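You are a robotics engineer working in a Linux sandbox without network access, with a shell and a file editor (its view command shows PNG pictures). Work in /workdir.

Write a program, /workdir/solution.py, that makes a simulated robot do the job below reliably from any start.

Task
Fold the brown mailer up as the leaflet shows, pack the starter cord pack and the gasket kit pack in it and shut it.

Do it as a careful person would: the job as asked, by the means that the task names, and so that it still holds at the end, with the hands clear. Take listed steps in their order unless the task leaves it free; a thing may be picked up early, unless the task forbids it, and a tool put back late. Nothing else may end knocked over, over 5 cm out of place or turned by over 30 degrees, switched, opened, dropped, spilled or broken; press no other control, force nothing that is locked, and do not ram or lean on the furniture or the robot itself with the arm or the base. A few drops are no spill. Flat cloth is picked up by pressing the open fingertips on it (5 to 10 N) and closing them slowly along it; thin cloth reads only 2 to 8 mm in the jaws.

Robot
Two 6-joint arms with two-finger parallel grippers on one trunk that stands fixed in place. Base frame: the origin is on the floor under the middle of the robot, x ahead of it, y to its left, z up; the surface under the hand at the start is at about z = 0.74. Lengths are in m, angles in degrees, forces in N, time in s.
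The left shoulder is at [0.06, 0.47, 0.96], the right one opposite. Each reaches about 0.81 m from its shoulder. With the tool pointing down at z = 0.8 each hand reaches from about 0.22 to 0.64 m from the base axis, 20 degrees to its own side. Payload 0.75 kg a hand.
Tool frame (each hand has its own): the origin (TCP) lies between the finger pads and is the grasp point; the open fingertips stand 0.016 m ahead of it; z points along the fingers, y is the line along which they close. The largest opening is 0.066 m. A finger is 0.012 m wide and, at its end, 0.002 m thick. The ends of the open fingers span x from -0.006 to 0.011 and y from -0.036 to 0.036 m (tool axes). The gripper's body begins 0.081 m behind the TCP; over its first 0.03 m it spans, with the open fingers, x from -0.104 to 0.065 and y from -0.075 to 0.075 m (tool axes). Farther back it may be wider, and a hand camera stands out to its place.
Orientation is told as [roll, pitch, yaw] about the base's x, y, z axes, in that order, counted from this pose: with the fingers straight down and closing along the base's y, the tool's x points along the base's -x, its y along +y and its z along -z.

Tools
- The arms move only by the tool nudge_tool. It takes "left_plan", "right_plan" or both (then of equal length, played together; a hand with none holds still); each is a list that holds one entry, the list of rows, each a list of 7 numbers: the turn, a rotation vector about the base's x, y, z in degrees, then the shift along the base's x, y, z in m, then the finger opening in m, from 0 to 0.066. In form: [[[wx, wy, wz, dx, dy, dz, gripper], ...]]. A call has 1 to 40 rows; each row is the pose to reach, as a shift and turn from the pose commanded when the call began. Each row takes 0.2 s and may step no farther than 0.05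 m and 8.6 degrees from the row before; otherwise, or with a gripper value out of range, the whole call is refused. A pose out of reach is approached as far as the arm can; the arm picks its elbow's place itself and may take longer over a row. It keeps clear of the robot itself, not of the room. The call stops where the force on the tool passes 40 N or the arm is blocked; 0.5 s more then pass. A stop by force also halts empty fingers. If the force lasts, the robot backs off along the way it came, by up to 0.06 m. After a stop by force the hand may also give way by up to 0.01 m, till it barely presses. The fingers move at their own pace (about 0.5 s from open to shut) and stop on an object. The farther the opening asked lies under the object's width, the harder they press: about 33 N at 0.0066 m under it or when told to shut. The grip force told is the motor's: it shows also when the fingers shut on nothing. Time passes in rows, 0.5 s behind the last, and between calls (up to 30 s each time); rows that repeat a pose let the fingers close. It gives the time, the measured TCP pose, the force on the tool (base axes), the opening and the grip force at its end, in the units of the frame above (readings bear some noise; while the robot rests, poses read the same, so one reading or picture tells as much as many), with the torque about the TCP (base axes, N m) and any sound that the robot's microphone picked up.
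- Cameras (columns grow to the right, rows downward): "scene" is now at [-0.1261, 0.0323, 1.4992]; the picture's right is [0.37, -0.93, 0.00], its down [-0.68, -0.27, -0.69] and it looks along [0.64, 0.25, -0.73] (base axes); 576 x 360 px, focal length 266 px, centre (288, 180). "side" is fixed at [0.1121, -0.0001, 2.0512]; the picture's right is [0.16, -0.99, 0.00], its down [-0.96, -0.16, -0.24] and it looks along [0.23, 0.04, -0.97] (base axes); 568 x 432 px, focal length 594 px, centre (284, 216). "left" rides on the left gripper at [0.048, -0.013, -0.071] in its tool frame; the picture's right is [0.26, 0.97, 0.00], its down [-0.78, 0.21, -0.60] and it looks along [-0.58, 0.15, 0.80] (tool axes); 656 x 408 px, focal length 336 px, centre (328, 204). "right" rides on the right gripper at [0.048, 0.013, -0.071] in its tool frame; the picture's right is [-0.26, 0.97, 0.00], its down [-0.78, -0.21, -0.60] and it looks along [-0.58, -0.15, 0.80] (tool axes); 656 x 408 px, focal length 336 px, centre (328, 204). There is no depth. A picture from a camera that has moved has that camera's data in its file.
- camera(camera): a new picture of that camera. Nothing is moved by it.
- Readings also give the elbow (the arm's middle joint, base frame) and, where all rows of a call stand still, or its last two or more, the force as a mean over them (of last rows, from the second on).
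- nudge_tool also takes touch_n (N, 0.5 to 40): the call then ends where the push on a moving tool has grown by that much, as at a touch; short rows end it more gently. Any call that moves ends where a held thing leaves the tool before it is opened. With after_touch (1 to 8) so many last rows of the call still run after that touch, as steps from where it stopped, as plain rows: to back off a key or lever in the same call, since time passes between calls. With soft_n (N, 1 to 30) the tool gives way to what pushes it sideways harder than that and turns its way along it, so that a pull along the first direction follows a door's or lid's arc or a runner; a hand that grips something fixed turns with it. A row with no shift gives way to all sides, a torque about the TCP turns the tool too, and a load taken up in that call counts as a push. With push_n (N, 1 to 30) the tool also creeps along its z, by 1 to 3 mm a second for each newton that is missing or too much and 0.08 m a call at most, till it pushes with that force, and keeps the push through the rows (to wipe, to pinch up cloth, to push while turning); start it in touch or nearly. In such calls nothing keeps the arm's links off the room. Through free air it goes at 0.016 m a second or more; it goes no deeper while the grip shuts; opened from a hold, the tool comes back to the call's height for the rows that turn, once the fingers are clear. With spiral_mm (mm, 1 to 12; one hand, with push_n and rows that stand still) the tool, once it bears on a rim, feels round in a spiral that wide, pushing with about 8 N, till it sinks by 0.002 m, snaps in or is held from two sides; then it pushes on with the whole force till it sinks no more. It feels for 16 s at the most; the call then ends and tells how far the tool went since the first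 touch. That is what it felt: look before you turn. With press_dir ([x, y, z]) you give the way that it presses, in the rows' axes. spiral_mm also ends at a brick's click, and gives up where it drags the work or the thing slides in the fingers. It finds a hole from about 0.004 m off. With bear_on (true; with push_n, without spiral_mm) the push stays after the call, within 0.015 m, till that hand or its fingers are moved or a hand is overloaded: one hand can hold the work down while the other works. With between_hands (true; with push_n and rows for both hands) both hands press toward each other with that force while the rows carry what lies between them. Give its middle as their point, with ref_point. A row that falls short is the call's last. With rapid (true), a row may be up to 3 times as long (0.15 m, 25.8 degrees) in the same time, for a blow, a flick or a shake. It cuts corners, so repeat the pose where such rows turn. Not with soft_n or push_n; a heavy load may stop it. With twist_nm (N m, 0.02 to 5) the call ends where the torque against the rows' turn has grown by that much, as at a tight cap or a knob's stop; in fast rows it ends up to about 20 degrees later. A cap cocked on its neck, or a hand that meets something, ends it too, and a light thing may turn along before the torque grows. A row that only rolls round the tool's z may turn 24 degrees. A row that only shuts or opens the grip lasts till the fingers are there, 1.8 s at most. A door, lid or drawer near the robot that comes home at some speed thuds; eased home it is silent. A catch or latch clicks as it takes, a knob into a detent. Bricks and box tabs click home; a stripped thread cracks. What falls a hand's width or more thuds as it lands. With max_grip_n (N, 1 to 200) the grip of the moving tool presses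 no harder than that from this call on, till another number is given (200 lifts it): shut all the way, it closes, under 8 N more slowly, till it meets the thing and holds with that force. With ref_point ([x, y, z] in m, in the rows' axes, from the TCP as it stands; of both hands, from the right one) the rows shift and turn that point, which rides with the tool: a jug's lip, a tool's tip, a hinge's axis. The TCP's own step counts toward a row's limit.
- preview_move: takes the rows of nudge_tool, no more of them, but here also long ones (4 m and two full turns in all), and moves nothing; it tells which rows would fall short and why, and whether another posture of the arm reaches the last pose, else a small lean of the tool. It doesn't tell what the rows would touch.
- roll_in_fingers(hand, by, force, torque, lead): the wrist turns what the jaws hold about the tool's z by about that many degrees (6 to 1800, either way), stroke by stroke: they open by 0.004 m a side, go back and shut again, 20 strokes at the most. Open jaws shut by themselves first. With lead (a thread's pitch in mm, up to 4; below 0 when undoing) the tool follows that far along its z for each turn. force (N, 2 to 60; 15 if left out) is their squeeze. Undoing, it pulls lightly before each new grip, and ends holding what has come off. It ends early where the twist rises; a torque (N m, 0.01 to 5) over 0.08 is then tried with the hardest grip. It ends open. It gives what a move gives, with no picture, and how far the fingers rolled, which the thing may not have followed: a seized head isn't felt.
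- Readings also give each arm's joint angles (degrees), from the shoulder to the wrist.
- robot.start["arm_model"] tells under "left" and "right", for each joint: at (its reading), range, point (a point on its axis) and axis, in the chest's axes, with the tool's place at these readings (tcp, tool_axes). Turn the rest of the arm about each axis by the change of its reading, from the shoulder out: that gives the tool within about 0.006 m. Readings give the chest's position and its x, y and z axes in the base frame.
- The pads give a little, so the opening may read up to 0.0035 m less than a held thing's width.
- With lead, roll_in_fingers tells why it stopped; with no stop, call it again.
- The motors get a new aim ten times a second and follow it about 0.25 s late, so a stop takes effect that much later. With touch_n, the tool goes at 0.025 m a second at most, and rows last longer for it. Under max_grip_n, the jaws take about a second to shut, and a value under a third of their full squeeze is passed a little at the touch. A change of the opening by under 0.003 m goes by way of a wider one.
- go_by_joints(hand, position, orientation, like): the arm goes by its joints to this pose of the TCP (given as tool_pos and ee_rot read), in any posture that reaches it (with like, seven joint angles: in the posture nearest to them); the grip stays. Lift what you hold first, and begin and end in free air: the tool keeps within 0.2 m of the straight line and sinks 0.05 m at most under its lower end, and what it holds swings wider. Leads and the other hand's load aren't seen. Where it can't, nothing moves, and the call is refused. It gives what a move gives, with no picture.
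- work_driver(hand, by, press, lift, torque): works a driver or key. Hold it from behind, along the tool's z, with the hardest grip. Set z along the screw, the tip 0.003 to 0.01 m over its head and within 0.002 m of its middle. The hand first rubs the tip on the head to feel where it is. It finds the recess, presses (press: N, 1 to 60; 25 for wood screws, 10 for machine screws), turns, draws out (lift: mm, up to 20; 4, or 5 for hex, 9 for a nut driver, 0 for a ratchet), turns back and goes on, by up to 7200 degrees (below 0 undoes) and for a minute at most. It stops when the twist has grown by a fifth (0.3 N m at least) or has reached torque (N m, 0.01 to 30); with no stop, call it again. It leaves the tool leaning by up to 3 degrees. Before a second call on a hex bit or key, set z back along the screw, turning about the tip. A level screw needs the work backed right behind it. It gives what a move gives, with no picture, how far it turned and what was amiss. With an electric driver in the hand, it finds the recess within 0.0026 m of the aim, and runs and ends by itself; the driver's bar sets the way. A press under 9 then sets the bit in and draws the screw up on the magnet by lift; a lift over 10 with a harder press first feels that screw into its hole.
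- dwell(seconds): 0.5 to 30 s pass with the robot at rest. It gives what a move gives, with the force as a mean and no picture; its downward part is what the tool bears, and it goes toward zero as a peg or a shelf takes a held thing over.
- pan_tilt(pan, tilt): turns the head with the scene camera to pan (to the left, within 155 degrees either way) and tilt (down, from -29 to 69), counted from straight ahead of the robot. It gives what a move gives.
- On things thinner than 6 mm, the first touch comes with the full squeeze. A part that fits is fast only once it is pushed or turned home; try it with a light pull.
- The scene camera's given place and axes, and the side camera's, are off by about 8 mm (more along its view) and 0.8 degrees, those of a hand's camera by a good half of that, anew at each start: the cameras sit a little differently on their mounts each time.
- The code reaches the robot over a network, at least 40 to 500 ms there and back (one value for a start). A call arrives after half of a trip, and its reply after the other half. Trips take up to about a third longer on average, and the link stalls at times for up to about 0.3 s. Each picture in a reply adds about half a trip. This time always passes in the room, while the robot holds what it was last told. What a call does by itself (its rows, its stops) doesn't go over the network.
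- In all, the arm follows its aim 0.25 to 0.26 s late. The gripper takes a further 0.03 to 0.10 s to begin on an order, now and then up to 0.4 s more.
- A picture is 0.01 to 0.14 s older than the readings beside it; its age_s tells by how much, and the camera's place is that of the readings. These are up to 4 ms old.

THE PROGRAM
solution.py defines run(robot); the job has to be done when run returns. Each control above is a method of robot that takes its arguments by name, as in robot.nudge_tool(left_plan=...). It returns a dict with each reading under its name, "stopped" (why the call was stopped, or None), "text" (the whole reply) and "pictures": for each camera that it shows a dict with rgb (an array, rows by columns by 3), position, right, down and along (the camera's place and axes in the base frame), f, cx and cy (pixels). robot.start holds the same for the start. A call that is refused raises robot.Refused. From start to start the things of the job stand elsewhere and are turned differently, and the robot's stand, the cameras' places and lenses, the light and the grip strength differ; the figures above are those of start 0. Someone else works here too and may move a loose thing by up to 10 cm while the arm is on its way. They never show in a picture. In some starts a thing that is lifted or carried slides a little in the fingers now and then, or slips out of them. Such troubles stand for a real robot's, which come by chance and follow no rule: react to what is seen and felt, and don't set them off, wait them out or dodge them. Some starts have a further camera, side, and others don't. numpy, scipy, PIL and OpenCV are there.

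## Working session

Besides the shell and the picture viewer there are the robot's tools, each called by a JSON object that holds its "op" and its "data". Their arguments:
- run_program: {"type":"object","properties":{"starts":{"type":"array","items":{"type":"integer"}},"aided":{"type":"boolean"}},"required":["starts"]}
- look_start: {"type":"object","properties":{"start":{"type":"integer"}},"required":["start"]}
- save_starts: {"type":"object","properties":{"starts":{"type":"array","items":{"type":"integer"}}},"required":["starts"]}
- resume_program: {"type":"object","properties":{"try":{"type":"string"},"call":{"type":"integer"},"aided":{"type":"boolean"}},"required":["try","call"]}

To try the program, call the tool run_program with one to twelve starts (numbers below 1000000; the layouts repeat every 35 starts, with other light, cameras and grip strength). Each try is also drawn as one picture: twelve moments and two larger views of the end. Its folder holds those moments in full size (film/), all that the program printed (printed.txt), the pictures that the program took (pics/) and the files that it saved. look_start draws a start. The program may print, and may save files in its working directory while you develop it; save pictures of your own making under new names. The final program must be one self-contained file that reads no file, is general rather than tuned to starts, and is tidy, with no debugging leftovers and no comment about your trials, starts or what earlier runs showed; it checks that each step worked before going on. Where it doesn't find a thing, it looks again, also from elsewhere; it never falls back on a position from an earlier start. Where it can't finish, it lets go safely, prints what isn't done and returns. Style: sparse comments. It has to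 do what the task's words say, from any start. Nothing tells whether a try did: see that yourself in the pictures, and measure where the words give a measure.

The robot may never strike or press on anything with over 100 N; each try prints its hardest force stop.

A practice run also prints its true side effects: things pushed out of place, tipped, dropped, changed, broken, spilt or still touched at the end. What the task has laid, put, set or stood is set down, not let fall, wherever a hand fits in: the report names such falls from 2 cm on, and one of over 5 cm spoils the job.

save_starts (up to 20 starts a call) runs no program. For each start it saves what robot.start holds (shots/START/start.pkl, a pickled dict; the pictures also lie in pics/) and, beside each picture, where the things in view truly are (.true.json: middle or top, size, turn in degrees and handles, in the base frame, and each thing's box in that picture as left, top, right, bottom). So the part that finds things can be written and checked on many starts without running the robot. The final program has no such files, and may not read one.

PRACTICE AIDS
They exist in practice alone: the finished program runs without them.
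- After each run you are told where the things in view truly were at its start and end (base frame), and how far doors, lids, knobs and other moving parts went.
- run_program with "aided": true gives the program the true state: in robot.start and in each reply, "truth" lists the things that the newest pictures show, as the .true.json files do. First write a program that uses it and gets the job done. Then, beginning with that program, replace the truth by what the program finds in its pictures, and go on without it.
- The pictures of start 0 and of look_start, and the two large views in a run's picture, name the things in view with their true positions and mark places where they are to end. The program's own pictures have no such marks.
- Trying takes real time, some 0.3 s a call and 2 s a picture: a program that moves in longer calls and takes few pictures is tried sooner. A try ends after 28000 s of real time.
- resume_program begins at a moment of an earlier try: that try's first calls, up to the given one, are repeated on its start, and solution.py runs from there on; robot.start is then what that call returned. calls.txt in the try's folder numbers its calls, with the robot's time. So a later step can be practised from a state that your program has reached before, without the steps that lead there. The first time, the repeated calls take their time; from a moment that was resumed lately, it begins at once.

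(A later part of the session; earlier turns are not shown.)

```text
truly, at the end (base frame, m): brown mailer middle [0.39, 0.002, 0.741], turned -89.0 degrees; starter cord pack middle [0.391, 0.036, 0.752], turned 1.0 degrees; gasket kit pack middle [0.397, -0.028, 0.752], turned -179.0 degrees; brown mailer right wall top middle [0.392, -0.088, 0.805], turned to 80.0 degrees (shut 90.0, open 0.0); brown mailer left wall top middle [0.388, 0.093, 0.805], turned to 79.8 degrees (shut 90.0, open 0.0); brown mailer right front ear middle [0.358, -0.089, 0.774], turned to 89.5 degrees (shut 90.0, open 0.0); brown mailer right outer wall middle [0.392, -0.091, 0.773], turned to 89.6 degrees (shut 90.0, open 0.0); brown mailer left front ear middle [0.354, 0.092, 0.774], turned to 89.5 degrees (shut 90.0, open 0.0); brown mailer left outer wall middle [0.388, 0.096, 0.773], turned to 89.6 degrees (shut 90.0, open 0.0); brown mailer left lid wing middle [0.391, 0.085, 0.779], turned to 89.0 degrees (shut 90.0, open 0.0); brown mailer right inner wall middle [0.392, -0.084, 0.775], turned to 99.3 degrees (shut 90.0, open 0.0); brown mailer left inner wall middle [0.388, 0.089, 0.775], turned to 99.4 degrees (shut 90.0, open 0.0); brown mailer left back ear middle [0.42, 0.093, 0.772], turned to 89.5 degrees (shut 90.0, open 0.0); brown mailer right back ear middle [0.424, -0.087, 0.772], turned to 89.5 degrees (shut 90.0, open 0.0); brown mailer lid middle [0.392, 0.002, 0.802], turned to 92.7 degrees (shut 90.0, open 0.0); brown mailer front wall middle [0.331, 0.001, 0.773], turned to 85.0 degrees (shut 90.0, open 0.0)
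truly, parts that move: brown mailer right back ear turns from 90 (shut) to 0 (open) degrees: 0 at the start, -24.8 to 154.1 on the way, 89.5 at the end; brown mailer left front ear turns from 90 (shut) to 0 (open) degrees: -0 at the start, -25.2 to 151.8 on the way, 89.5 at the end; brown mailer left outer wall turns from 90 (shut) to 0 (open) degrees: -0 at the start, -0 to 90 on the way, 89.6 at the end; brown mailer front wall turns from 90 (shut) to 0 (open) degrees: 0 at the start, 0 to 145 on the way, 85 at the end; brown mailer right outer wall turns from 90 (shut) to 0 (open) degrees: -0 at the start, -0 to 90.4 on the way, 89.6 at the end; brown mailer right wall top turns from 90 (shut) to 0 (open) degrees: 0 at the start, 0 to 96.2 on the way, 80 at the end; brown mailer right lid wing turns from 90 (shut) to 0 (open) degrees: 0 at the start, 0 to 98.7 on the way, 89 at the end; brown mailer left wall top turns from 90 (shut) to 0 (open) degrees: 0 at the start, -1.2 to 96.7 on the way, 79.8 at the end

start 7009: the program ran to its end; ended at 1207 s after 553 calls; force stops 0; side effects: none; picture: runs/073_start7009/film.png
truly, at the start (base frame, m): brown mailer middle [0.301, 0.116, 0.741], turned -123.0 degrees; starter cord pack middle [0.53, 0.222, 0.749], turned 136.0 degrees; brown mailer inside top [0.304, 0.114, 0.743], turned -123.0 degrees; gasket kit pack middle [0.335, -0.16, 0.749], turned 153.0 degrees; brown mailer right back ear middle [0.312, -0.028, 0.741], turned to 0.0 degrees (shut 90.0, open 0.0); brown mailer right wall top middle [0.215, -0.019, 0.741], turned to 0.0 degrees (shut 90.0, open 0.0); brown mailer right outer wall middle [0.234, 0.01, 0.741], turned to -0.0 degrees (shut 90.0, open 0.0); brown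 mailer left inner wall middle [0.406, 0.279, 0.741], turned to 0.0 degrees (shut 90.0, open 0.0); brown mailer right inner wall middle [0.197, -0.048, 0.741], turned to 0.0 degrees (shut 90.0, open 0.0); brown mailer left wall top middle [0.387, 0.25, 0.741], turned to 0.0 degrees (shut 90.0, open 0.0); brown mailer left outer wall middle [0.368, 0.221, 0.741], turned to -0.0 degrees (shut 90.0, open 0.0); brown mailer right lid wing middle [0.392, -0.067, 0.741], turned to 0.0 degrees (shut 90.0, open 0.0); brown mailer left front ear middle [0.29, 0.259, 0.741], turned to -0.0 degrees (shut 90.0, open 0.0); brown mailer back wall middle [0.375, 0.068, 0.741], turned to -0.0 degrees (shut 90.0, open 0.0); brown mailer left back ear middle [0.436, 0.166, 0.741], turned to 0.0 degrees (shut 90.0, open 0.0); brown mailer right front ear middle [0.166, 0.065, 0.741], turned to -0.0 degrees (shut 90.0, open 0.0)
truly, at the end (base frame, m): brown mailer middle [0.393, -0.004, 0.741], turned -90.0 degrees; starter cord pack middle [0.397, 0.03, 0.752], turned 0.0 degrees; brown mailer inside top [0.397, -0.004, 0.743], turned -90.0 degrees; gasket kit pack middle [0.4, -0.036, 0.752], turned 180.0 degrees; brown mailer right wall top middle [0.393, -0.095, 0.805], turned to 79.1 degrees (shut 90.0, open 0.0); brown mailer left wall top middle [0.393, 0.086, 0.805], turned to 79.2 degrees (shut 90.0, open 0.0); brown mailer right front ear middle [0.36, -0.095, 0.773], turned to 89.5 degrees (shut 90.0, open 0.0); brown mailer right outer wall middle [0.393, -0.098, 0.773], turned to 89.6 degrees (shut 90.0, open 0.0); brown mailer right lid wing middle [0.398, -0.087, 0.779], turned to 89.0 degrees (shut 90.0, open 0.0); brown mailer right inner wall middle [0.393, -0.091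, 0.775], turned to 100.2 degrees (shut 90.0, open 0.0); brown mailer left front ear middle [0.359, 0.086, 0.773], turned to 89.5 degrees (shut 90.0, open 0.0); brown mailer left outer wall middle [0.393, 0.089, 0.773], turned to 89.6 degrees (shut 90.0, open 0.0); brown mailer right back ear middle [0.426, -0.095, 0.773], turned to 89.5 degrees (shut 90.0, open 0.0); brown mailer left lid wing middle [0.398, 0.078, 0.779], turned to 89.0 degrees (shut 90.0, open 0.0); brown mailer left inner wall middle [0.393, 0.082, 0.775], turned to 100.1 degrees (shut 90.0, open 0.0); brown mailer left back ear middle [0.426, 0.086, 0.773], turned to 89.5 degrees (shut 90.0, open 0.0)
truly, parts that move: brown mailer right back ear turns from 90 (shut) to 0 (open) degrees: 0 at the start, -23 to 154.5 on the way, 89.5 at the end; brown mailer right wall top turns from 90 (shut) to 0 (open) degrees: 0 at the start, -0.1 to 89.2 on the way, 79.1 at the end; brown mailer right outer wall turns from 90 (shut) to 0 (open) degrees: -0 at the start, -0 to 90.4 on the way, 89.6 at the end; brown mailer left inner wall turns from 90 (shut) to 0 (open) degrees: 0 at the start, -0.2 to 110 on the way, 100.1 at the end; brown mailer right inner wall turns from 90 (shut) to 0 (open) degrees: 0 at the start, -0.1 to 111.1 on the way, 100.2 at the end; brown mailer left wall top turns from 90 (shut) to 0 (open) degrees: 0 at the start, -1.2 to 90.4 on the way, 79.2 at the end; brown mailer left outer wall turns from 90 (shut) to 0 (open) degrees: -0 at the start, -0 to 90.4 on the way, 89.6 at the end; brown mailer right lid wing turns from 90 (shut) to 0 (open) degrees: 0 at the start, -1 to 100.7 on the way, 89 at the end
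```

```bash
cd /workdir/dev; ls; ls ../keep keep 2>/dev/null; cat sum.sh; cat final.py; wc -l *.py | tail -40
```

```text
aid.py
an.py
arm.py
arm_v1.py
b.sh
bot.py
both.sh
build.sh
cal62_0.pkl
cal62_1.pkl
cal62_10.pkl
cal62_11.pkl
cal62_12.pkl
cal62_15.pkl
cal62_17.pkl
cal62_20.pkl
cal62_31.pkl
cal62_32.pkl
cal62_6.pkl
cal62_8.pkl
cal_2.pkl
cal_4.pkl
data.py
dev.py
dev_v1.py
e1.py
e10.py
e11.py
e12.py
e13.py
e14.py
e15.py
e16.py
e17.py
e18.py
e19.py
e2.py
e20.py
e21.py
e22.py
e23.py
e24.py
e25.py
e26.py
e27.py
e28.py
e29.py
e3.py
e30.py
e31.py
e32.py
e33.py
e34.py
e35.py
e4.py
e5.py
e6.py
e7.py
e8.py
e9.py
ex.py
fake.py
final.py
geo.py
job.py
job_v1.py
job_v2.py
job_v3.py
job_v4.py
job_v5.py
kin.py
lib.py
main.py
main_v1.py
main_v2.py
mock.py
model.py
model_v1.py
obs.py
plan.py
prim.py
resume.txt
see.py
see_v1.py
see_v2.py
see_v3.py
sheet.py
srch.py
sum.sh
t1.py
t10.py
t11.py
t12.py
t13.py
t14.py
t15.py
t16.py
t17.py
t18.py
t19.py
t2.py
t20.py
t21.py
t22.py
t23.py
t24.py
t25.py
t26.py
t27.py
t28.py
t29.py
t3.py
t30.py
t31.py
t32.py
t33.py
t34.py
t35.py
t36.py
t37.py
t38.py
t39.py
t4.py
t40.py
t41.py
t42.py
t43.py
t44.py
t45.py
t46.py
t47.py
t48.py
t49.py
t5.py
t50.py
t51.py
t52.py
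t53.py
t54.py
t55.py
t56.py
t57.py
t58.py
t59.py
t6.py
t60.py
t61.py
t62.py
t63.py
t64.py
t65.py
t66.py
t67.py
t68.py
t69.py
t7.py
t70.py
t71.py
t72.py
t73.py
t74.py
t75.py
t76.py
t77.py
t78.py
t79.py
t8.py
t80.py
t81.py
t82.py
t83.py
t84.py
t85.py
t86.py
t87.py
t88.py
t9.py
track.py
track_a.py
../keep:
dev_066
dev_067
dev_068
dev_071
#!/bin/bash
for d in /workdir/runs/$1_*; do echo "--- $(basename $d)"; grep -E "STOP|Trying|FAILED|DONE|Not done" $d/out.txt | cut -c1-150; grep == $d/out.txt | tail -1; tail -${2:-2} $d/out.txt | cut -c1-200; done
import re,sys
parts=[open(f'/workdir/dev/{n}.py').read() for n in 'kin model see track arm plan job main'.split()]
out=[]
for p in parts:
    L=[l for l in p.splitlines() if not re.match(r'(import|from) ',l) and not re.match(r'\s*self\.st\(',l)]
    out.append('\n'.join(L).strip('\n'))
head='''"""Folds the mailer as its leaflet shows, packs the starter cord and the gasket kit in it and shuts it."""
import copy
from contextlib import suppress
from functools import partial

import cv2
import numpy as np
from scipy.ndimage import map_coordinates
from scipy.optimize import least_squares
from scipy.sparse.csgraph import dijkstra
from scipy.spatial.transform import Rotation as Rot

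'''
open(sys.argv[1] if sys.argv[1:] else '/workdir/solution.py','w').write(head+'\n\n\n'.join(out)+'\n')
     9 t56.py
    12 t57.py
     9 t58.py
    12 t59.py
    21 t6.py
    11 t60.py
     5 t61.py
    11 t62.py
     8 t63.py
    27 t64.py
    11 t65.py
    14 t66.py
    12 t67.py
    20 t68.py
    16 t69.py
    28 t7.py
     6 t70.py
    16 t71.py
     6 t72.py
    25 t73.py
     6 t74.py
    20 t75.py
    17 t76.py
    27 t77.py
    11 t78.py
    24 t79.py
    69 t8.py
    17 t80.py
    10 t81.py
     8 t82.py
     7 t83.py
    22 t84.py
    21 t85.py
    13 t86.py
    18 t87.py
    15 t88.py
    35 t9.py
   153 track.py
   115 track_a.py
  7516 total
```

```bash
cd /workdir/dev; ./sum.sh 073 1 2>&1 | cut -c1-260 | head -200
```

```text
--- 073_start3511
#346 STOP stopped in row 19 (left hand): the held thing left the tool; the commanded pose is now the measured one
#401 STOP stopped in row 17 (right hand): the held thing left the tool; the commanded pose is now the measured one
DONE 1090.3
== #488 11 shut the lid t=998
DONE 1090.3
--- 073_start3517
#344 STOP stopped in row 17 (left hand): the held thing left the tool; the commanded pose is now the measured one
#399 STOP stopped in row 20 (right hand): the force on the tool passed its limit at 40 N (the readings are from after th
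DONE 1073.5
== #486 11 shut the lid t=981
DONE 1073.5
--- 073_start3531
#152 STOP stopped in row 6 (left hand): the force on the tool passed its limit at 40 N (the readings are from after the 
Trying again: the right hand was stopped
#357 STOP stopped in row 20 (left hand): the force on the tool passed its limit at 40 N (the readings are from after the
#412 STOP stopped in row 19 (right hand): the force on the tool passed its limit at 40 N (the readings are from after th
DONE 1086.4
== #499 11 shut the lid t=994
DONE 1086.4
--- 073_start3532
#370 STOP stopped in row 19 (left hand): the held thing left the tool; the commanded pose is now the measured one
#425 STOP stopped in row 19 (right hand): the force on the tool passed its limit at 40 N (the readings are from after th
DONE 1128.7
== #512 11 shut the lid t=1034
DONE 1128.7
--- 073_start3534
#396 STOP stopped in row 17 (right hand): the held thing left the tool; the commanded pose is now the measured one
DONE 1196.8
== #489 11 shut the lid t=1093
DONE 1196.8
--- 073_start7002
#328 STOP stopped in row 17 (left hand): the held thing left the tool; the commanded pose is now the measured one
#383 STOP stopped in row 19 (right hand): the held thing left the tool; the commanded pose is now the measured one
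DONE 1087.6
== #470 11 shut the lid t=990
DONE 1087.6
--- 073_start7004
#351 STOP stopped in row 19 (left hand): the held thing left the tool; the commanded pose is now the measured one
#406 STOP stopped in row 20 (right hand): the force on the tool passed its limit at 40 N (the readings are from after th
#530 STOP stopped in row 20 (left hand): the held thing left the tool; the commanded pose is now the measured one
Trying again: the left hand was stopped
DONE 1106.5
== #493 11 shut the lid t=994
DONE 1106.5
--- 073_start7007
#134 STOP stopped in row 6 (right hand): the force on the tool passed its limit at 40 N (the readings are from after the
Trying again: the left hand was stopped
#393 STOP stopped in row 20 (right hand): the force on the tool passed its limit at 40 N (the readings are from after th
#518 STOP stopped in row 1 (left hand): the held thing left the tool; the commanded pose is now the measured one
Trying again: the left hand was stopped
DONE 1055.2
== #480 11 shut the lid t=948
DONE 1055.2
--- 073_start7009
#344 STOP stopped in row 18 (left hand): the held thing left the tool; the commanded pose is now the measured one
#399 STOP stopped in row 19 (right hand): the held thing left the tool; the commanded pose is now the measured one
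Trying again: the fingers missed the pack
DONE 1205.8
== #505 11 shut the lid t=1103
DONE 1205.8
--- 073_start7011
#345 STOP stopped in row 20 (left hand): the held thing left the tool; the commanded pose is now the measured one
#400 STOP stopped in row 20 (right hand): the held thing left the tool; the commanded pose is now the measured one
DONE 1113.7
== #487 11 shut the lid t=1019
DONE 1113.7
--- 073_start7015
#376 STOP stopped in row 20 (right hand): the held thing left the tool; the commanded pose is now the measured one
DONE 1013.9
== #463 11 shut the lid t=924
DONE 1013.9
--- 073_start7017
#351 STOP stopped in row 19 (left hand): the held thing left the tool; the commanded pose is now the measured one
#406 STOP stopped in row 20 (right hand): the force on the tool passed its limit at 40 N (the readings are from after th
DONE 1211.0
== #493 11 shut the lid t=1103
DONE 1211.0
```

```bash
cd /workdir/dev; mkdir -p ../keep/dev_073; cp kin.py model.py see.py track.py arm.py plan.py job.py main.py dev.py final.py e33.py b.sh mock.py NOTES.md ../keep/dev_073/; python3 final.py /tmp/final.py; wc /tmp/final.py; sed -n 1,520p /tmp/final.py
```

```text
 1651 10694 80796 /tmp/final.py
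"""Folds the mailer as its leaflet shows, packs the starter cord and the gasket kit in it and shuts it."""
import copy
from contextlib import suppress
from functools import partial

import cv2
import numpy as np
from scipy.ndimage import map_coordinates
from scipy.optimize import least_squares
from scipy.sparse.csgraph import dijkstra
from scipy.spatial.transform import Rotation as Rot

DOWN = np.diag([-1.0, 1.0, -1.0])
SIGN = {"left": 1.0, "right": -1.0}
UPPER, FORE, HAND = np.hypot(0.3, 0.06), 0.3, 0.2
KINK = np.degrees(np.arctan2(0.06, 0.3))


def unit(v):
    v = np.asarray(v, float)
    return v / np.linalg.norm(v)


def rot(axis, deg):
    axis = np.eye(3)["xyz".index(axis)] if isinstance(axis, str) else unit(axis)
    return Rot.from_rotvec(axis * np.radians(deg)).as_matrix()


def from_rpy(rpy):
    return Rot.from_euler("xyz", rpy, degrees=True).as_matrix() @ DOWN


def to_rpy(R):
    return Rot.from_matrix(R @ DOWN).as_euler("xyz", degrees=True)


def pose(p, R):
    T = np.eye(4)
    T[:3, :3], T[:3, 3] = R, p
    return T


def shoulder(hand):
    return np.array([0.06, 0.47 * SIGN[hand], 0.96])


def fk(hand, q):
    s = -SIGN[hand]
    R1 = rot("z", s * q[0])
    R2 = R1 @ rot("y", q[1])
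    e = shoulder(hand) + R2 @ [0.06, 0, 0.3]
    R3 = R2 @ rot("y", q[2])
    w = e + R3 @ [0, 0, FORE]
    R6 = R3 @ rot("z", s * q[3]) @ rot("y", q[4]) @ rot("z", s * q[5])
    return pose(w + R6 @ [0, 0, HAND], R6), e, w


def ik(hand, T, flip=False):
    s = -SIGN[hand]
    d = T[:3, 3] - HAND * T[:3, 2] - shoulder(hand)
    r, L = np.hypot(d[0], d[1]), np.linalg.norm(d)
    if L >= UPPER + FORE:
        return None
    q1 = s * np.degrees(np.arctan2(d[1], d[0]))
    a = np.degrees(np.arccos((UPPER**2 + L**2 - FORE**2) / (2 * UPPER * L)))
    b = np.degrees(np.arccos((L**2 - UPPER**2 - FORE**2) / (2 * UPPER * FORE)))
    q2 = np.degrees(np.arctan2(r, d[2])) - a - KINK
    q3 = b + KINK
    W = (rot("z", s * q1) @ rot("y", q2 + q3)).T @ T[:3, :3]
    u, v, w = Rot.from_matrix(W).as_euler("ZYZ", degrees=True)
    if flip:
        u, v, w = u - 180 * np.sign(u), -v, w - 180 * np.sign(w)
    return np.array([q1, q2, q3, s * u, v, s * w])


def jacobian(hand, q):
    s = -SIGN[hand]
    T, e, w = fk(hand, q)
    R1 = rot("z", s * q[0])
    R3 = R1 @ rot("y", q[1] + q[2])
    axes = [np.array([0, 0, s]), R1[:, 1], R1[:, 1], s * R3[:, 2], (R3 @ rot("z", s * q[3]))[:, 1], s * T[:3, 2]]
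    at = [shoulder(hand)] * 2 + [e, w, w, w]
    return np.array([[*np.cross(a, T[:3, 3] - p), *a] for a, p in zip(axes, at)]).T


THICK = 0.003


def _mirror(pts):
    return [(x, -y) for x, y in pts[::-1]]


def _panels():
    # name: parent, a point on the crease, its axis, outline in the flat blank (mm)
    notch = [(-119.5 + 10 * np.cos(a), 10 * np.sin(a)) for a in np.radians([90, 54, 18, -18, -54, -90])]
    corner = [(263.5 + 22 * np.sin(a), 55 + 22 * np.cos(a)) for a in np.radians([0, 22.5, 45, 67.5, 90])]
    P = {
        "base": (None, None, None, [(-56.5, -93.2), (56.5, -93.2), (56.5, 93.2), (-56.5, 93.2)]),
        "front": ("base", (-56.5, 0), (0, 1, 0), [(-56.5, -90), (-56.5, 90), (-119.5, 90)] + notch + [(-119.5, -90)]),
        "back": ("base", (56.5, 0), (0, -1, 0), [(56.5, -90), (119.6, -90), (119.6, 90), (56.5, 90)]),
        "lid": ("back", (119.6, 0), (0, -1, 0), [(119.6, -82), (229.3, -82), (229.3, 82), (119.6, 82)]),
        "tuck": ("lid", (229.3, 0), (0, -1, 0), [(229.3, -77)] + _mirror(corner)[::-1] + corner[::-1] + [(229.3, 77)]),
    }
    ear = [(59.5, 90), (117.3, 90), (115.5, 116), (101, 141.5), (62.8, 141.5), (59.5, 138)]
    sides = {
        "fear": ("front", 90, [(-x, y) for x, y in ear[::-1]]),
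        "bear": ("back", 90, ear),
        "outer": ("base", 93.2, [(-57.5, 93.2), (57.5, 93.2), (57.5, 156.3), (-57.5, 156.3)]),
        "top": ("outer", 156.3, [(-53.4, 156.3), (53.4, 156.3), (53.4, 163.2), (-53.4, 163.2)]),
        "inner": ("top", 163.2, [(-53.4, 163.2), (53.4, 163.2), (50.5, 223.4), (-50.5, 223.4)]),
        "wing": ("lid", 82, [(121.5, 82), (221.5, 82), (203, 135), (168, 135), (152, 125.7), (136, 112), (125, 96)]),
    }
    for name, (parent, y, pts) in sides.items():
        for side, s in (("L", 1), ("R", -1)):
            P[name + side] = (parent + side if parent in sides else parent, (0, s * y), (s, 0, 0), pts if s > 0 else _mirror(pts))
    out = {}
    for k, (parent, at, axis, pts) in P.items():
        pts = np.array(pts, float) / 1000
        if np.sum(pts[:, 0] * np.roll(pts[:, 1], -1) - pts[:, 1] * np.roll(pts[:, 0], -1)) < 0:
            pts = pts[::-1]
        out[k] = (parent, at and np.array([*at, 0.0]) / 1000, axis, np.column_stack([pts, np.zeros(len(pts))]))
    return out


PANELS = _panels()


def fold(angles):
    T = {"base": np.eye(4)}
    for k, (parent, at, axis, _) in PANELS.items():
        if parent:
            R = rot(axis, angles.get(k, 0.0))
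            T[k] = T[parent] @ pose(at - R @ at, R)
    return T


def apply(T, X):
    return np.asarray(X) @ T[:3, :3].T + T[:3, 3]


def inv(T):
    return pose(-T[:3, :3].T @ T[:3, 3], T[:3, :3].T)


def twist(v):
    return pose(v[3:6], Rot.from_rotvec(v[:3]).as_matrix())


TABLE = 0.74
MID = TABLE + THICK / 2
UP = np.array([0, 0, 1.0])
PLATE = (0.175, 0.84)
PACKS = {1: (0.090, 0.052, 0.019), -1: (0.076, 0.050, 0.018)}
MOUNT = {h: pose([0.048, -0.0128 * s, -0.0712 - 0.0008 * s], Rot.from_matrix(
    [[0.256 * s, -0.7757, -0.5769], [0.9667, 0.2054 * s, 0.1527 * s], [0, -0.5968, 0.8024]]).as_matrix()) for h, s in SIGN.items()}
FINGER = np.array([[16.5, 19.6, -25], [8.2, 2.4, 15.6], [8.2, 0, 15.6], [-1.5, 0, 15.6], [-21.5, 5.5, -40]]) / 1000
FINGER_HULL = np.array([(8.2, 0, 16), (8.2, 2.4, 16), (-1.5, 0, 16), (-1.5, 2.4, 16), (26, 5, -40), (19, 21, -30), (22, 24, -40),
                        (-21.5, 5, -40), (-16, 24, -40), (31, 6, -52), (31, 25, -52), (-26, 6, -52), (-26, 25, -52)]) / 1000


def flat(x, y, yaw, z=MID):
    return pose([x, y, z], rot("z", yaw))


def place(B):
    return np.r_[B[:2, 3], np.degrees(np.arctan2(B[1, 0], B[0, 0]))]


def untwist(T):
    return np.r_[Rot.from_matrix(T[:3, :3]).as_rotvec(), T[:3, 3]]


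class Slab:
    """A flat convex piece, with points along its rim and their outward normals."""

    def __init__(self, corners, thick, spacing):
        self.thick, X, N = thick, [], []
        self.corners = np.vstack([corners + z * thick * UP for z in (-0.5, 0.5)])
        for a, b in zip(corners, np.roll(corners, -1, 0)):
            n = max(1, int(np.linalg.norm(b - a) / spacing))
            X += [a + (k + 0.5) / n * (b - a) for k in range(n)]
            N += [np.cross(unit(b - a), UP)] * n
        self.rim, self.normals = np.array(X), np.array(N)
        hull = cv2.convexHull(corners[:, :2].astype(np.float32))[:, 0]
        sides = [[b[1] - a[1], a[0] - b[0], 0, a[1] * b[0] - a[0] * b[1]] / np.linalg.norm(b - a) for a, b in zip(hull, np.roll(hull, -1, 0))]
        self.planes = np.array(sides + [(0, 0, z, -thick / 2) for z in (1, -1)])

    def outside(self, Y):
        return (Y[..., :2] @ self.planes[:-2, :2].T + self.planes[:-2, 3]).max(-1)


SLABS = {k: Slab(p[3], THICK, 0.005) for k, p in PANELS.items()}
SLABS.update({s: Slab(np.array([(-1, -1, 0), (1, -1, 0), (1, 1, 0), (-1, 1, 0)]) * size / 2, size[2], 0.003) for s, size in PACKS.items()})


def placed(B, angles):
    return {k: B @ F for k, F in fold(angles).items()}


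class View:
    def __init__(self, pic, white=None):
        self.f, self.c = pic["f"], np.array([pic["cx"], pic["cy"]]) - 0.5
        self.pose = pose(pic["position"], Rot.from_matrix(np.column_stack([pic["right"], pic["down"], pic["along"]])).as_matrix())
        rgb = cv2.GaussianBlur(np.asarray(pic["rgb"], np.float32), (0, 0), 0.7)
        self.grey = rgb.mean(2)
        self.hidden = np.zeros(self.grey.shape, np.uint8)
        self.white = self.table_colour(rgb) if white is None else white
        R, G, B = (rgb / self.white).transpose(2, 0, 1)
        glare = np.clip((rgb[..., 0] - 232) / 20, 0, 1)
        self.tint = {"card": np.clip((R - B) / (R + B + 30) / 0.16 + 0.7 * glare, 0, 1),
                     1: np.clip((G - np.maximum(R, B)) / (G + 30) / 0.2, 0, 1), -1: np.clip((B - R) / (B + 30) / 0.35, 0, 1)}
        self.shade = np.log(self.grey + 20) + np.maximum(self.grey - 185, 0) / 120
        self.sharp = {"card": (R - 0.8 * B) / (cv2.blur(R, (15, 15)) + 30) / 0.35,
                      1: (G - R) / (cv2.blur(G, (9, 9)) + 30) / 0.3, -1: (B - R) / (cv2.blur(B, (9, 9)) + 30) / 0.4}

    def table_colour(self, rgb):
        spots = np.mgrid[0.25:0.56:0.01, -0.3:0.55:0.01, TABLE:1].reshape(3, -1).T
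        uv = self.pixels(spots)
        u, v = uv[self.clear(uv)].astype(int).T
        colours = rgb[v, u] / self.grey[v, u, None].clip(1)
        colours = colours[(self.grey[v, u] > 60) & (rgb[v, u, 0] < 240)]
        order = np.argsort(colours[:, 0] - colours[:, 2])
        return np.median(colours[order[len(order) // 10:len(order) // 2]], 0).astype(np.float32)

    def project(self, Y):
        return Y[..., :2] / np.maximum(Y[..., 2:], 1e-3) * self.f + self.c

    def pixels(self, X):
        return self.project(apply(inv(self.pose), X))

    def reach(self, length, X):
        """The pixels that this length makes at X."""
        return float(np.clip(np.ceil(length * self.f / np.linalg.norm(X - self.pose[:3, 3])), 2, 25))

    def paint(self, mask, X):
        cv2.fillConvexPoly(mask, cv2.convexHull(np.clip(self.pixels(X) * 8, -1e5, 1e5).astype(np.int32)), 1, shift=3)

    def clear(self, uv, margin=4, mask=None):
        H, W = self.grey.shape
        ok = (uv[:, 0] > margin) & (uv[:, 0] < W - margin - 1) & (uv[:, 1] > margin) & (uv[:, 1] < H - margin - 1)
        u, v = np.round(uv[ok]).astype(int).T
        ok[ok] = (self.hidden if mask is None else mask)[v, u] == 0
        return ok

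    def outline(self, frames, whole=False, every=1, face_only=False):
        """Points on the slabs' visible edges: places, outward normals across the view, slabs, and whether another slab lies behind."""
        points, planes, origin = [], [], self.pose[:3, 3]
        for i, (k, F) in enumerate(frames.items()):
            slab, eye = SLABS[k], (origin - F[:3, 3]) @ F[:3, :3]
            rim, normals, up = slab.rim[::every], slab.normals[::every], np.sign(eye[2]) * UP
            facing = ((eye - rim) * normals).sum(1, keepdims=True)
            far = rim - np.sign(facing) * slab.thick / 2 * up
            near = far if k in PACKS else rim + THICK / 2 * up
            across = normals * abs(eye[2]) - facing * up
            points.append(np.hstack([apply(F, far), apply(F, near), across @ F[:3, :3].T, np.full((len(rim), 1), i)]))
            P = np.column_stack([slab.planes[:, :3] @ F[:3, :3].T, slab.planes @ [*eye, 1]]).astype(np.float32)
            planes.append(P[np.argsort(slab.planes[:, :3] @ up)])
        points = np.vstack(points)
        points = points[((points[:, :3] - origin) @ self.pose[:3, 2] > 0.03) & (whole | self.clear(self.pixels(points[:, :3])))]
        X, near, N, owners = points[:, :3], points[:, 3:6], points[:, 6:9], points[:, 9].astype(int)
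        N /= np.linalg.norm(N, axis=1, keepdims=True) + 1e-12
        depth = (X - origin) @ self.pose[:3, 2]
        px = depth / self.f
        rays = (X - origin + np.array([-px, np.minimum(2 * px, 0.0015), 2.5 * px, 5 * px])[..., None] * N).astype(np.float32)
        first = np.full(rays.shape[:2], 9.0)
        for i, P in enumerate(planes):
            rate = (P[:, :3] @ rays.reshape(-1, 3).T).reshape(len(P), *first.shape) + 1e-12
            t = -P[:, 3, None, None] / rate
            enter, leave = np.where(rate < 0, t, 0).max(0), np.where(rate > 0, t, 9).min(0)
            first = np.where((enter < leave) & (owners != i), np.minimum(first, enter), first)
        face = np.array([P[-1] for P in planes])[owners]
        under = np.where(first < 9, -first * (rays * face[:, :3]).sum(2) - face[:, 3], 1)
        ok = ((first[0] - 1) * depth > -0.004) & (under[1:].min(0) > -0.001) & (under[3] > 0.003) & ((first[3] - 1) * depth > -0.004)
        inner = (first[1:] < 9).any(0)
        ok &= ~inner | (first[3] < 9)
        return np.where(inner[:, None] | face_only, near, X)[ok], N[ok], owners[ok], inner[ok]

    def silhouette(self, frames, **options):
        X, N, _, inner = self.outline(frames, **options)
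        return X[~inner], N[~inner]

    def contrast(self, colour, moves, X, N, width):
        """For each move of the outline, how much more of the colour lies just inside it than just outside."""
        px = width * self.f / np.median(apply(inv(self.pose), X)[:, 2])
        image = np.pad(np.where(self.hidden, np.nan, cv2.GaussianBlur(self.tint[colour], (0, 0), px / 2)), 1, constant_values=np.nan)
        points, scores = np.array([X - width * N, X + width * N], np.float32)[:, None, ::max(1, len(X) // 120)], []
        for M in np.array_split((inv(self.pose) @ moves).astype(np.float32), len(moves) // 1000 + 1):
            uv = self.project(points @ M[:, :3, :3].transpose(0, 2, 1) + M[:, None, :3, 3]) + 1.5
            inner, outer = image[uv[..., 1].clip(0, len(image) - 1).astype(int), uv[..., 0].clip(0, image.shape[1] - 1).astype(int)]
            scores.append(np.nansum(inner - outer, 1) / inner.shape[1])
        return np.concatenate(scores)

    def edges(self, image, X, N, reach, signed=True):
        """How far along N (pixels) the image falls (or changes) most steeply, how deeply, and the pixels that a metre along N makes."""
        uv = self.pixels(X)
        along = np.cross(N, X - self.pose[:3, 3])
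        d, out = self.pixels(X + 1e-4 * along) - uv, self.pixels(X + 1e-4 * N) - uv
        n = np.column_stack([-d[:, 1], d[:, 0]]) / (np.linalg.norm(d, axis=1)[:, None] + 1e-12)
        gain = (n * out).sum(1) * 1e4
        n *= np.sign(gain)[:, None]
        s = np.arange(-reach - 2, reach + 2.01, 0.5)
        Q = uv[:, None] + s[None, :, None] * n[:, None]
        profile = map_coordinates(image, [Q[..., 1], Q[..., 0]], order=1, mode="nearest")
        fall, s = profile[:, :-4] - profile[:, 4:], s[2:-2]
        fall = np.where(np.reshape(signed, (-1, 1)), fall, np.abs(fall))
        i, j = np.arange(len(X)), (fall * np.exp(-0.5 * (s / reach) ** 2)).argmax(1).clip(2, len(s) - 3)
        w = np.stack([np.maximum(fall[i, j + k] - 0.5 * fall[i, j], 0) for k in range(-2, 3)], 1) + 1e-9
        off = s[j] + 0.5 * (w @ np.arange(-2, 3)) / w.sum(1)
        return off, fall[i, j] * self.clear(uv + off[:, None] * n), np.abs(gain)

    def settle(self, image, X, N, reach, floor, stiff, start=None):
        """Moves the camera so that the outline lies on the image's edges; gives the misses and the information gained."""
        off, height, gain = self.edges(image, X, N, reach)
        ok, W = height > floor, inv(self.pose)
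        g = N[ok] @ W[:3, :3].T * gain[ok, None]
        J = np.hstack([np.cross(apply(W, X[ok]), g), g])
        step = solve(J, off[ok], 0.22 * reach, np.array(stiff), 0 if start is None else untwist(inv(start) @ self.pose))
        self.pose = self.pose @ inv(twist(step))
        miss = off[ok] - J @ step
        return miss, J.T @ (J / (1 + (miss[:, None] / (0.22 * reach)) ** 2))


def solve(J, off, scale, stiff, rest):
    """A robust least-squares step, with springs that draw it toward `rest`."""
    step = np.zeros(J.shape[1])
    for _ in range(5):
        w = 1 / (1 + ((off - J @ step) / scale) ** 2)
        step = np.linalg.solve(J.T @ (J * w[:, None]) + np.diag(stiff), J.T @ (w * off) + stiff * rest)
    return step


def find_mount(hand, views, gap):
    """The hand camera's true place in the tool frame, from the outline of the open fingers."""
    X, D = [], []
    for s in (1, -1):
        V = (FINGER + [0, gap / 2, 0]) * [1, s, 1]
        for a, b, n in ((0, 1, 24), (2, 3, 8), (3, 4, 24)):
            X.append(V[a] + ((np.arange(n) + 0.5) / n)[:, None] * (V[b] - V[a]))
            D.append(np.tile(s * unit(V[b] - V[a]), (n, 1)))
    X, D, tries = np.vstack(X), np.vstack(D), []
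    view, dark = copy.copy(views[0]), -np.mean([v.grey for v in views], 0)
    view.hidden = np.zeros_like(view.hidden)
    for d in [np.zeros(3)] + [0.007 * s * e for e in np.eye(3) for s in (1, -1)]:
        view.pose = MOUNT[hand] @ pose(d, np.eye(3))
        for reach in (40, 40, 25, 12, 6, 3):
            N = np.cross(X - view.pose[:3, 3], D)
            miss, _ = view.settle(dark, X, N / np.linalg.norm(N, axis=1, keepdims=True), reach, 12, [2e4] * 3 + [3e4] * 3, MOUNT[hand])
        tries.append(((np.abs(miss) < 1).sum() / len(X), view.pose))
    return max(tries, key=lambda t: t[0])[1]


def grid(*ranges):
    return np.stack(np.meshgrid(*(np.arange(-n, n + 1) * step for n, step in ranges)), -1).reshape(-1, len(ranges))


def seek(views, colour, frames, centre, far, turn, step):
    """The slide and turn about the centre that best lays the slabs on that colour, and its score."""
    swing = 6 if colour == "card" else 1500 * step
    steps = grid(*[(round(far / step), step)] * 2, (round(turn / swing), swing))
    moves = np.tile(np.eye(4), (len(steps), 1, 1))
    moves[:, :3, :3] = Rot.from_euler("z", steps[:, 2:], degrees=True).as_matrix()
    moves[:, :2, 3] = centre[:2] + steps[:, :2] - moves[:, :2, :2] @ centre[:2]
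    outlines = [(v, *v.silhouette(frames, whole=True)) for v in views]
    score = sum(v.contrast(colour, moves, X, N, step) for v, X, N in outlines if len(X) > 10) + np.zeros(len(moves))
    return moves[score.argmax()], score.max()


def register(view, frames, swing=0):
    """Finds the camera's pose from the flat mailer's outline; gives the information on it, or None where the outline doesn't fit."""
    X, N = view.silhouette(frames, whole=True)
    if swing and len(X) > 20:
        turns = np.array([view.pose @ pose([0, 0, 0], R) @ inv(view.pose) for R in Rot.from_rotvec(grid(*[(swing // 2, 2)] * 3), degrees=True).as_matrix()])
        view.pose = inv(turns[view.contrast("card", turns, X, N, 0.012).argmax()]) @ view.pose
    start, fits = view.pose, [(0.6, view.pose, None)]
    # in glare the card loses its colour, but its face outshines the table
    for image, floor, glare in ((view.sharp["card"], 0.15, False), (view.shade, 0.025, True)):
        view.pose = start
        for reach in (20, 20, 12, 12) * bool(swing) + (8, 6, 4, 3):
            X, N = view.silhouette(frames, face_only=glare)
            if len(X) < 40:
                break
            miss, info = view.settle(image, X, N, reach, floor, [1e3] * 3 + [1e4] * 3)
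        else:
            fits.append(((np.abs(miss) < 1.5).sum() / len(X) - 0.12 * glare, view.pose, info))
    _, view.pose, info = max(fits, key=lambda fit: fit[0])
    return info


HINGES = [k for k in PANELS if k != "base"]
DOUBT, INNER, NOISE, BIAS = 0.7, 0.4, 1.5, 0.45
SLACK = {True: [0.002] * 3 + [0.0006] * 3, False: [0.0008] * 3 + [0.0006] * 3}
LYING = (1e-4, 1e-4, 0.3, 0.02, 0.02, 1e-5)
HELD = (0.01, 0.15, 0.02, 0.01, 0.0005, 0.01)
SWINGS = {"front": (0, 100, 4), "back": (0, 100, 1.3), "lid": (-12, 94, 1.7), "tuck": (0, 110, 5), "fear": (-25, 110, 5), "bear": (-25, 110, 5), "wing": (0, 95, 5)}
ROLLS = [(o, t, r - t) for o in range(0, 91, 9) for r in range(0, min(40 + 2 * o, 181), 12) for t in [np.interp(r, [0, 20, 60, 130, 180], [0, 3, 36, 68, 80])]]


def lineage(k):
    return [k] + lineage(PANELS[k][0]) if k else []


MOVED_BY = np.array([[h in lineage(k) for h in HINGES] for k in PANELS])


def measure(view, frames, tolerance, every=1):
    """The mailer's visible edge points, and how far off (pixels) and how clearly the picture shows each."""
    X, N, owners, inner = view.outline(frames, every=every)
    if len(X) < 5:
        return None
    reach = view.reach(tolerance, np.median(X, 0))
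    off, height, gain = view.edges(view.sharp["card"], X, N, reach)
    clarity = np.clip(height / 0.125 - 0.6, 0, 1) * ~inner
    rise, height, _ = view.edges(-view.grey ** 2, X, N, reach)
    off = np.where((height > 2500) & (np.abs(rise - off) < 2), (off + rise) / 2, off)
    step, height, _ = view.edges(view.shade, X, N, reach, ~inner)
    shaded = np.clip(height / 0.1 - np.where(inner, 0.6, 1), 0, 1) * (clarity < 0.5)
    return X, N, owners, inner, np.where(shaded > clarity, step, off), np.maximum(clarity, shaded), gain, reach


class Fit:
    """A guess at the mailer's place and crease angles, held against some views."""

    def __init__(self, views, B, angles):
        self.views, self.B, self.angles = views, B, angles

    def rated(self, tolerance=0.002, every=1):
        found, due = np.zeros((2, len(PANELS)))
        for view in self.views:
            if seen := measure(view, placed(self.B, self.angles), tolerance, every):
                _, _, owners, _, off, clarity, gain, reach = seen
                w = np.minimum(gain * 0.0015, 1)
                found += np.bincount(owners, w * clarity * np.exp(-(off / reach) ** 2), len(PANELS))
                due += np.bincount(owners, w, len(PANELS))
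        self.share, self.merit = found.sum() / (due.sum() + 10), (found - BIAS * due).sum()
        misfits = [k.replace("inner", "outer") for k, f, d in zip(PANELS, found, due) if f < 0.5 * d - 3]
        self.suspects = [k for k in dict.fromkeys(misfits) if k.rstrip("LR") in (*SWINGS, "outer")]
        return self

    def refined(self, doubt, tolerances=(0.008, 0.008, 0.005, 0.003, 0.002), without=()):
        """Lays the edges on those in the pictures; doubt gives the degrees by which creases may be off."""
        views, n = [copy.copy(v) for v in self.views], 3 + len(HINGES)
        x = start = np.r_[place(self.B), [self.angles[k] for k in HINGES], np.zeros(6 * len(views))]
        spread = np.r_[0.01, 0.01, 4, [doubt.get(k, DOUBT) for k in HINGES], np.concatenate([SLACK[v.camera in SIGN] for v in views])]
        for tolerance in tolerances:
            frames, rows = placed(flat(*x[:3]), dict(zip(HINGES, x[3:]))), [np.zeros((0, len(x) + 2))]
            axes = np.array([UP] + [frames[k][:3, :3] @ PANELS[k][2] for k in HINGES])
            pivots = np.array([frames["base"][:3, 3]] + [apply(frames[k], PANELS[k][1]) for k in HINGES])
            trusted = ~MOVED_BY[:, [k in without for k in HINGES]].any(1)
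            for i, view in enumerate(views):
                view.pose = view.home @ inv(twist(x[n + 6 * i:][:6]))
                if seen := measure(view, frames, tolerance):
                    X, N, owners, inner, off, clarity, gain, reach = seen
                    g, W = N * gain[:, None], inv(view.pose)
                    J = np.zeros((len(X), len(x)))
                    J[:, :2] = g[:, :2]
                    J[:, 2:n] = np.radians(np.einsum("phc,pc->ph", np.cross(axes, X[:, None] - pivots), g))
                    J[:, 3:n] *= MOVED_BY[owners]
                    J[:, n + 6 * i:][:, :6] = np.hstack([np.cross(apply(W, X), g @ W[:3, :3].T), g @ W[:3, :3].T])
                    w = np.sqrt(clarity * trusted[owners] * np.minimum(gain * 0.0015, 1) * np.where(inner, INNER, 1)) * NOISE / reach
                    rows.append(w[:, None] * np.column_stack([J, off, np.full(len(X), 0.3 * reach)]))
            A = np.vstack(rows)
            x = x + solve(A[:, :-2], A[:, -2], A[:, -1] + 1e-9, spread ** -2.0, start - x)
        return Fit(views, flat(*x[:3]), dict(zip(HINGES, x[3:]))).rated()

    def found_anew(self, creases, far):
        """Searches the table for the mailer, by the panels that these creases don't move."""
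        frames = {k: F for k, F in placed(self.B, self.angles).items() if not set(lineage(k)) & set(creases)}
        fit = self
        for far, turn, step in ((far, 48, 0.012), (0.018, 6, 0.006)):
            frames = {k: F for k, F in placed(fit.B, self.angles).items() if k in frames}
            fit = Fit(self.views, seek(self.views, "card", frames, fit.B[:3, 3], far, turn, step)[0] @ fit.B, self.angles)
        return fit.refined({}, (0.014, 0.014, 0.008, 0.005, 0.003), creases)

    def swung(self, crease):
        """Tries the crease (a side flap's three together) through its whole swing."""
        kind, side = crease.rstrip("LR"), crease[-1]
        if kind == "outer":
            guesses, tolerance = [{k + side: a for k, a in zip(("outer", "top", "inner"), roll)} for roll in ROLLS], 0.005
        else:
            guesses, tolerance = [{crease: a} for a in np.arange(*SWINGS[kind])], 0.003
        fit = best(*(Fit(self.views, self.B, {**self.angles, **g}).rated(tolerance, 2) for g in guesses))
        return fit.refined(dict.fromkeys(guesses[0], 4), (tolerance, tolerance, 0.002))


def best(*fits):
    return max(fits, key=lambda fit: fit.merit)


def follow(views, B, angles, creases=(), thorough=False):
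    """The best fit to the views, from this expectation; the given creases, and if thorough all that misfit, may stand anywhere."""
    loose = [k for k in HINGES if k in creases or k[:3] in ("top", "inn") and "outer" + k[-1] in creases]
    doubt, guess = dict.fromkeys(loose, 4), Fit(views, B, angles)

    def polished(fit):
        for k in [*creases, *(fit.suspects if thorough else ())]:
            other = fit.swung(k)
            fit = other if other.merit > fit.merit + (3 if k in creases else 6) else fit
        return best(fit, fit.refined(doubt, (0.004, 0.002)))

    near = polished(best(guess.refined(doubt), guess.refined({}, without=loose)))
    if near.share > 0.76:
        return near
    far = polished(guess.found_anew(loose, 0.25 if thorough else 0.14))
    return far if far.share > 0.64 and far.merit > near.merit + 10 else near


def fit_pack(views, s, P, others, spread):
    """Lays a pack's outline on its colour; gives its pose, the share of the outline that shows, and that outline's length in points."""
    start = P
    for tolerance in (0.008, 0.008, 0.004, 0.002, 0.002):
        rows, W, due = [np.zeros((0, 9))], inv(P), 1e-6
        for view in views:
            X, N, owners, _ = view.outline({s: P, **others})
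            X, N = X[owners == 0], N[owners == 0]
            reach = view.reach(tolerance, P[:3, 3])
            off, height, gain = view.edges(view.sharp[s], X, N, reach)
            g, w = N @ W[:3, :3].T * gain[:, None], np.minimum(gain * 0.001, 1)
            clarity = w * np.clip(height / 0.12 - 0.6, 0, 1)
            J = np.column_stack([np.cross(apply(W, X), g), g, off, np.full(len(X), 0.3 * reach)]) * NOISE / reach
            rows.append(np.column_stack([J * np.sqrt(clarity)[:, None], clarity * np.exp(-(off / reach) ** 2)]))
```

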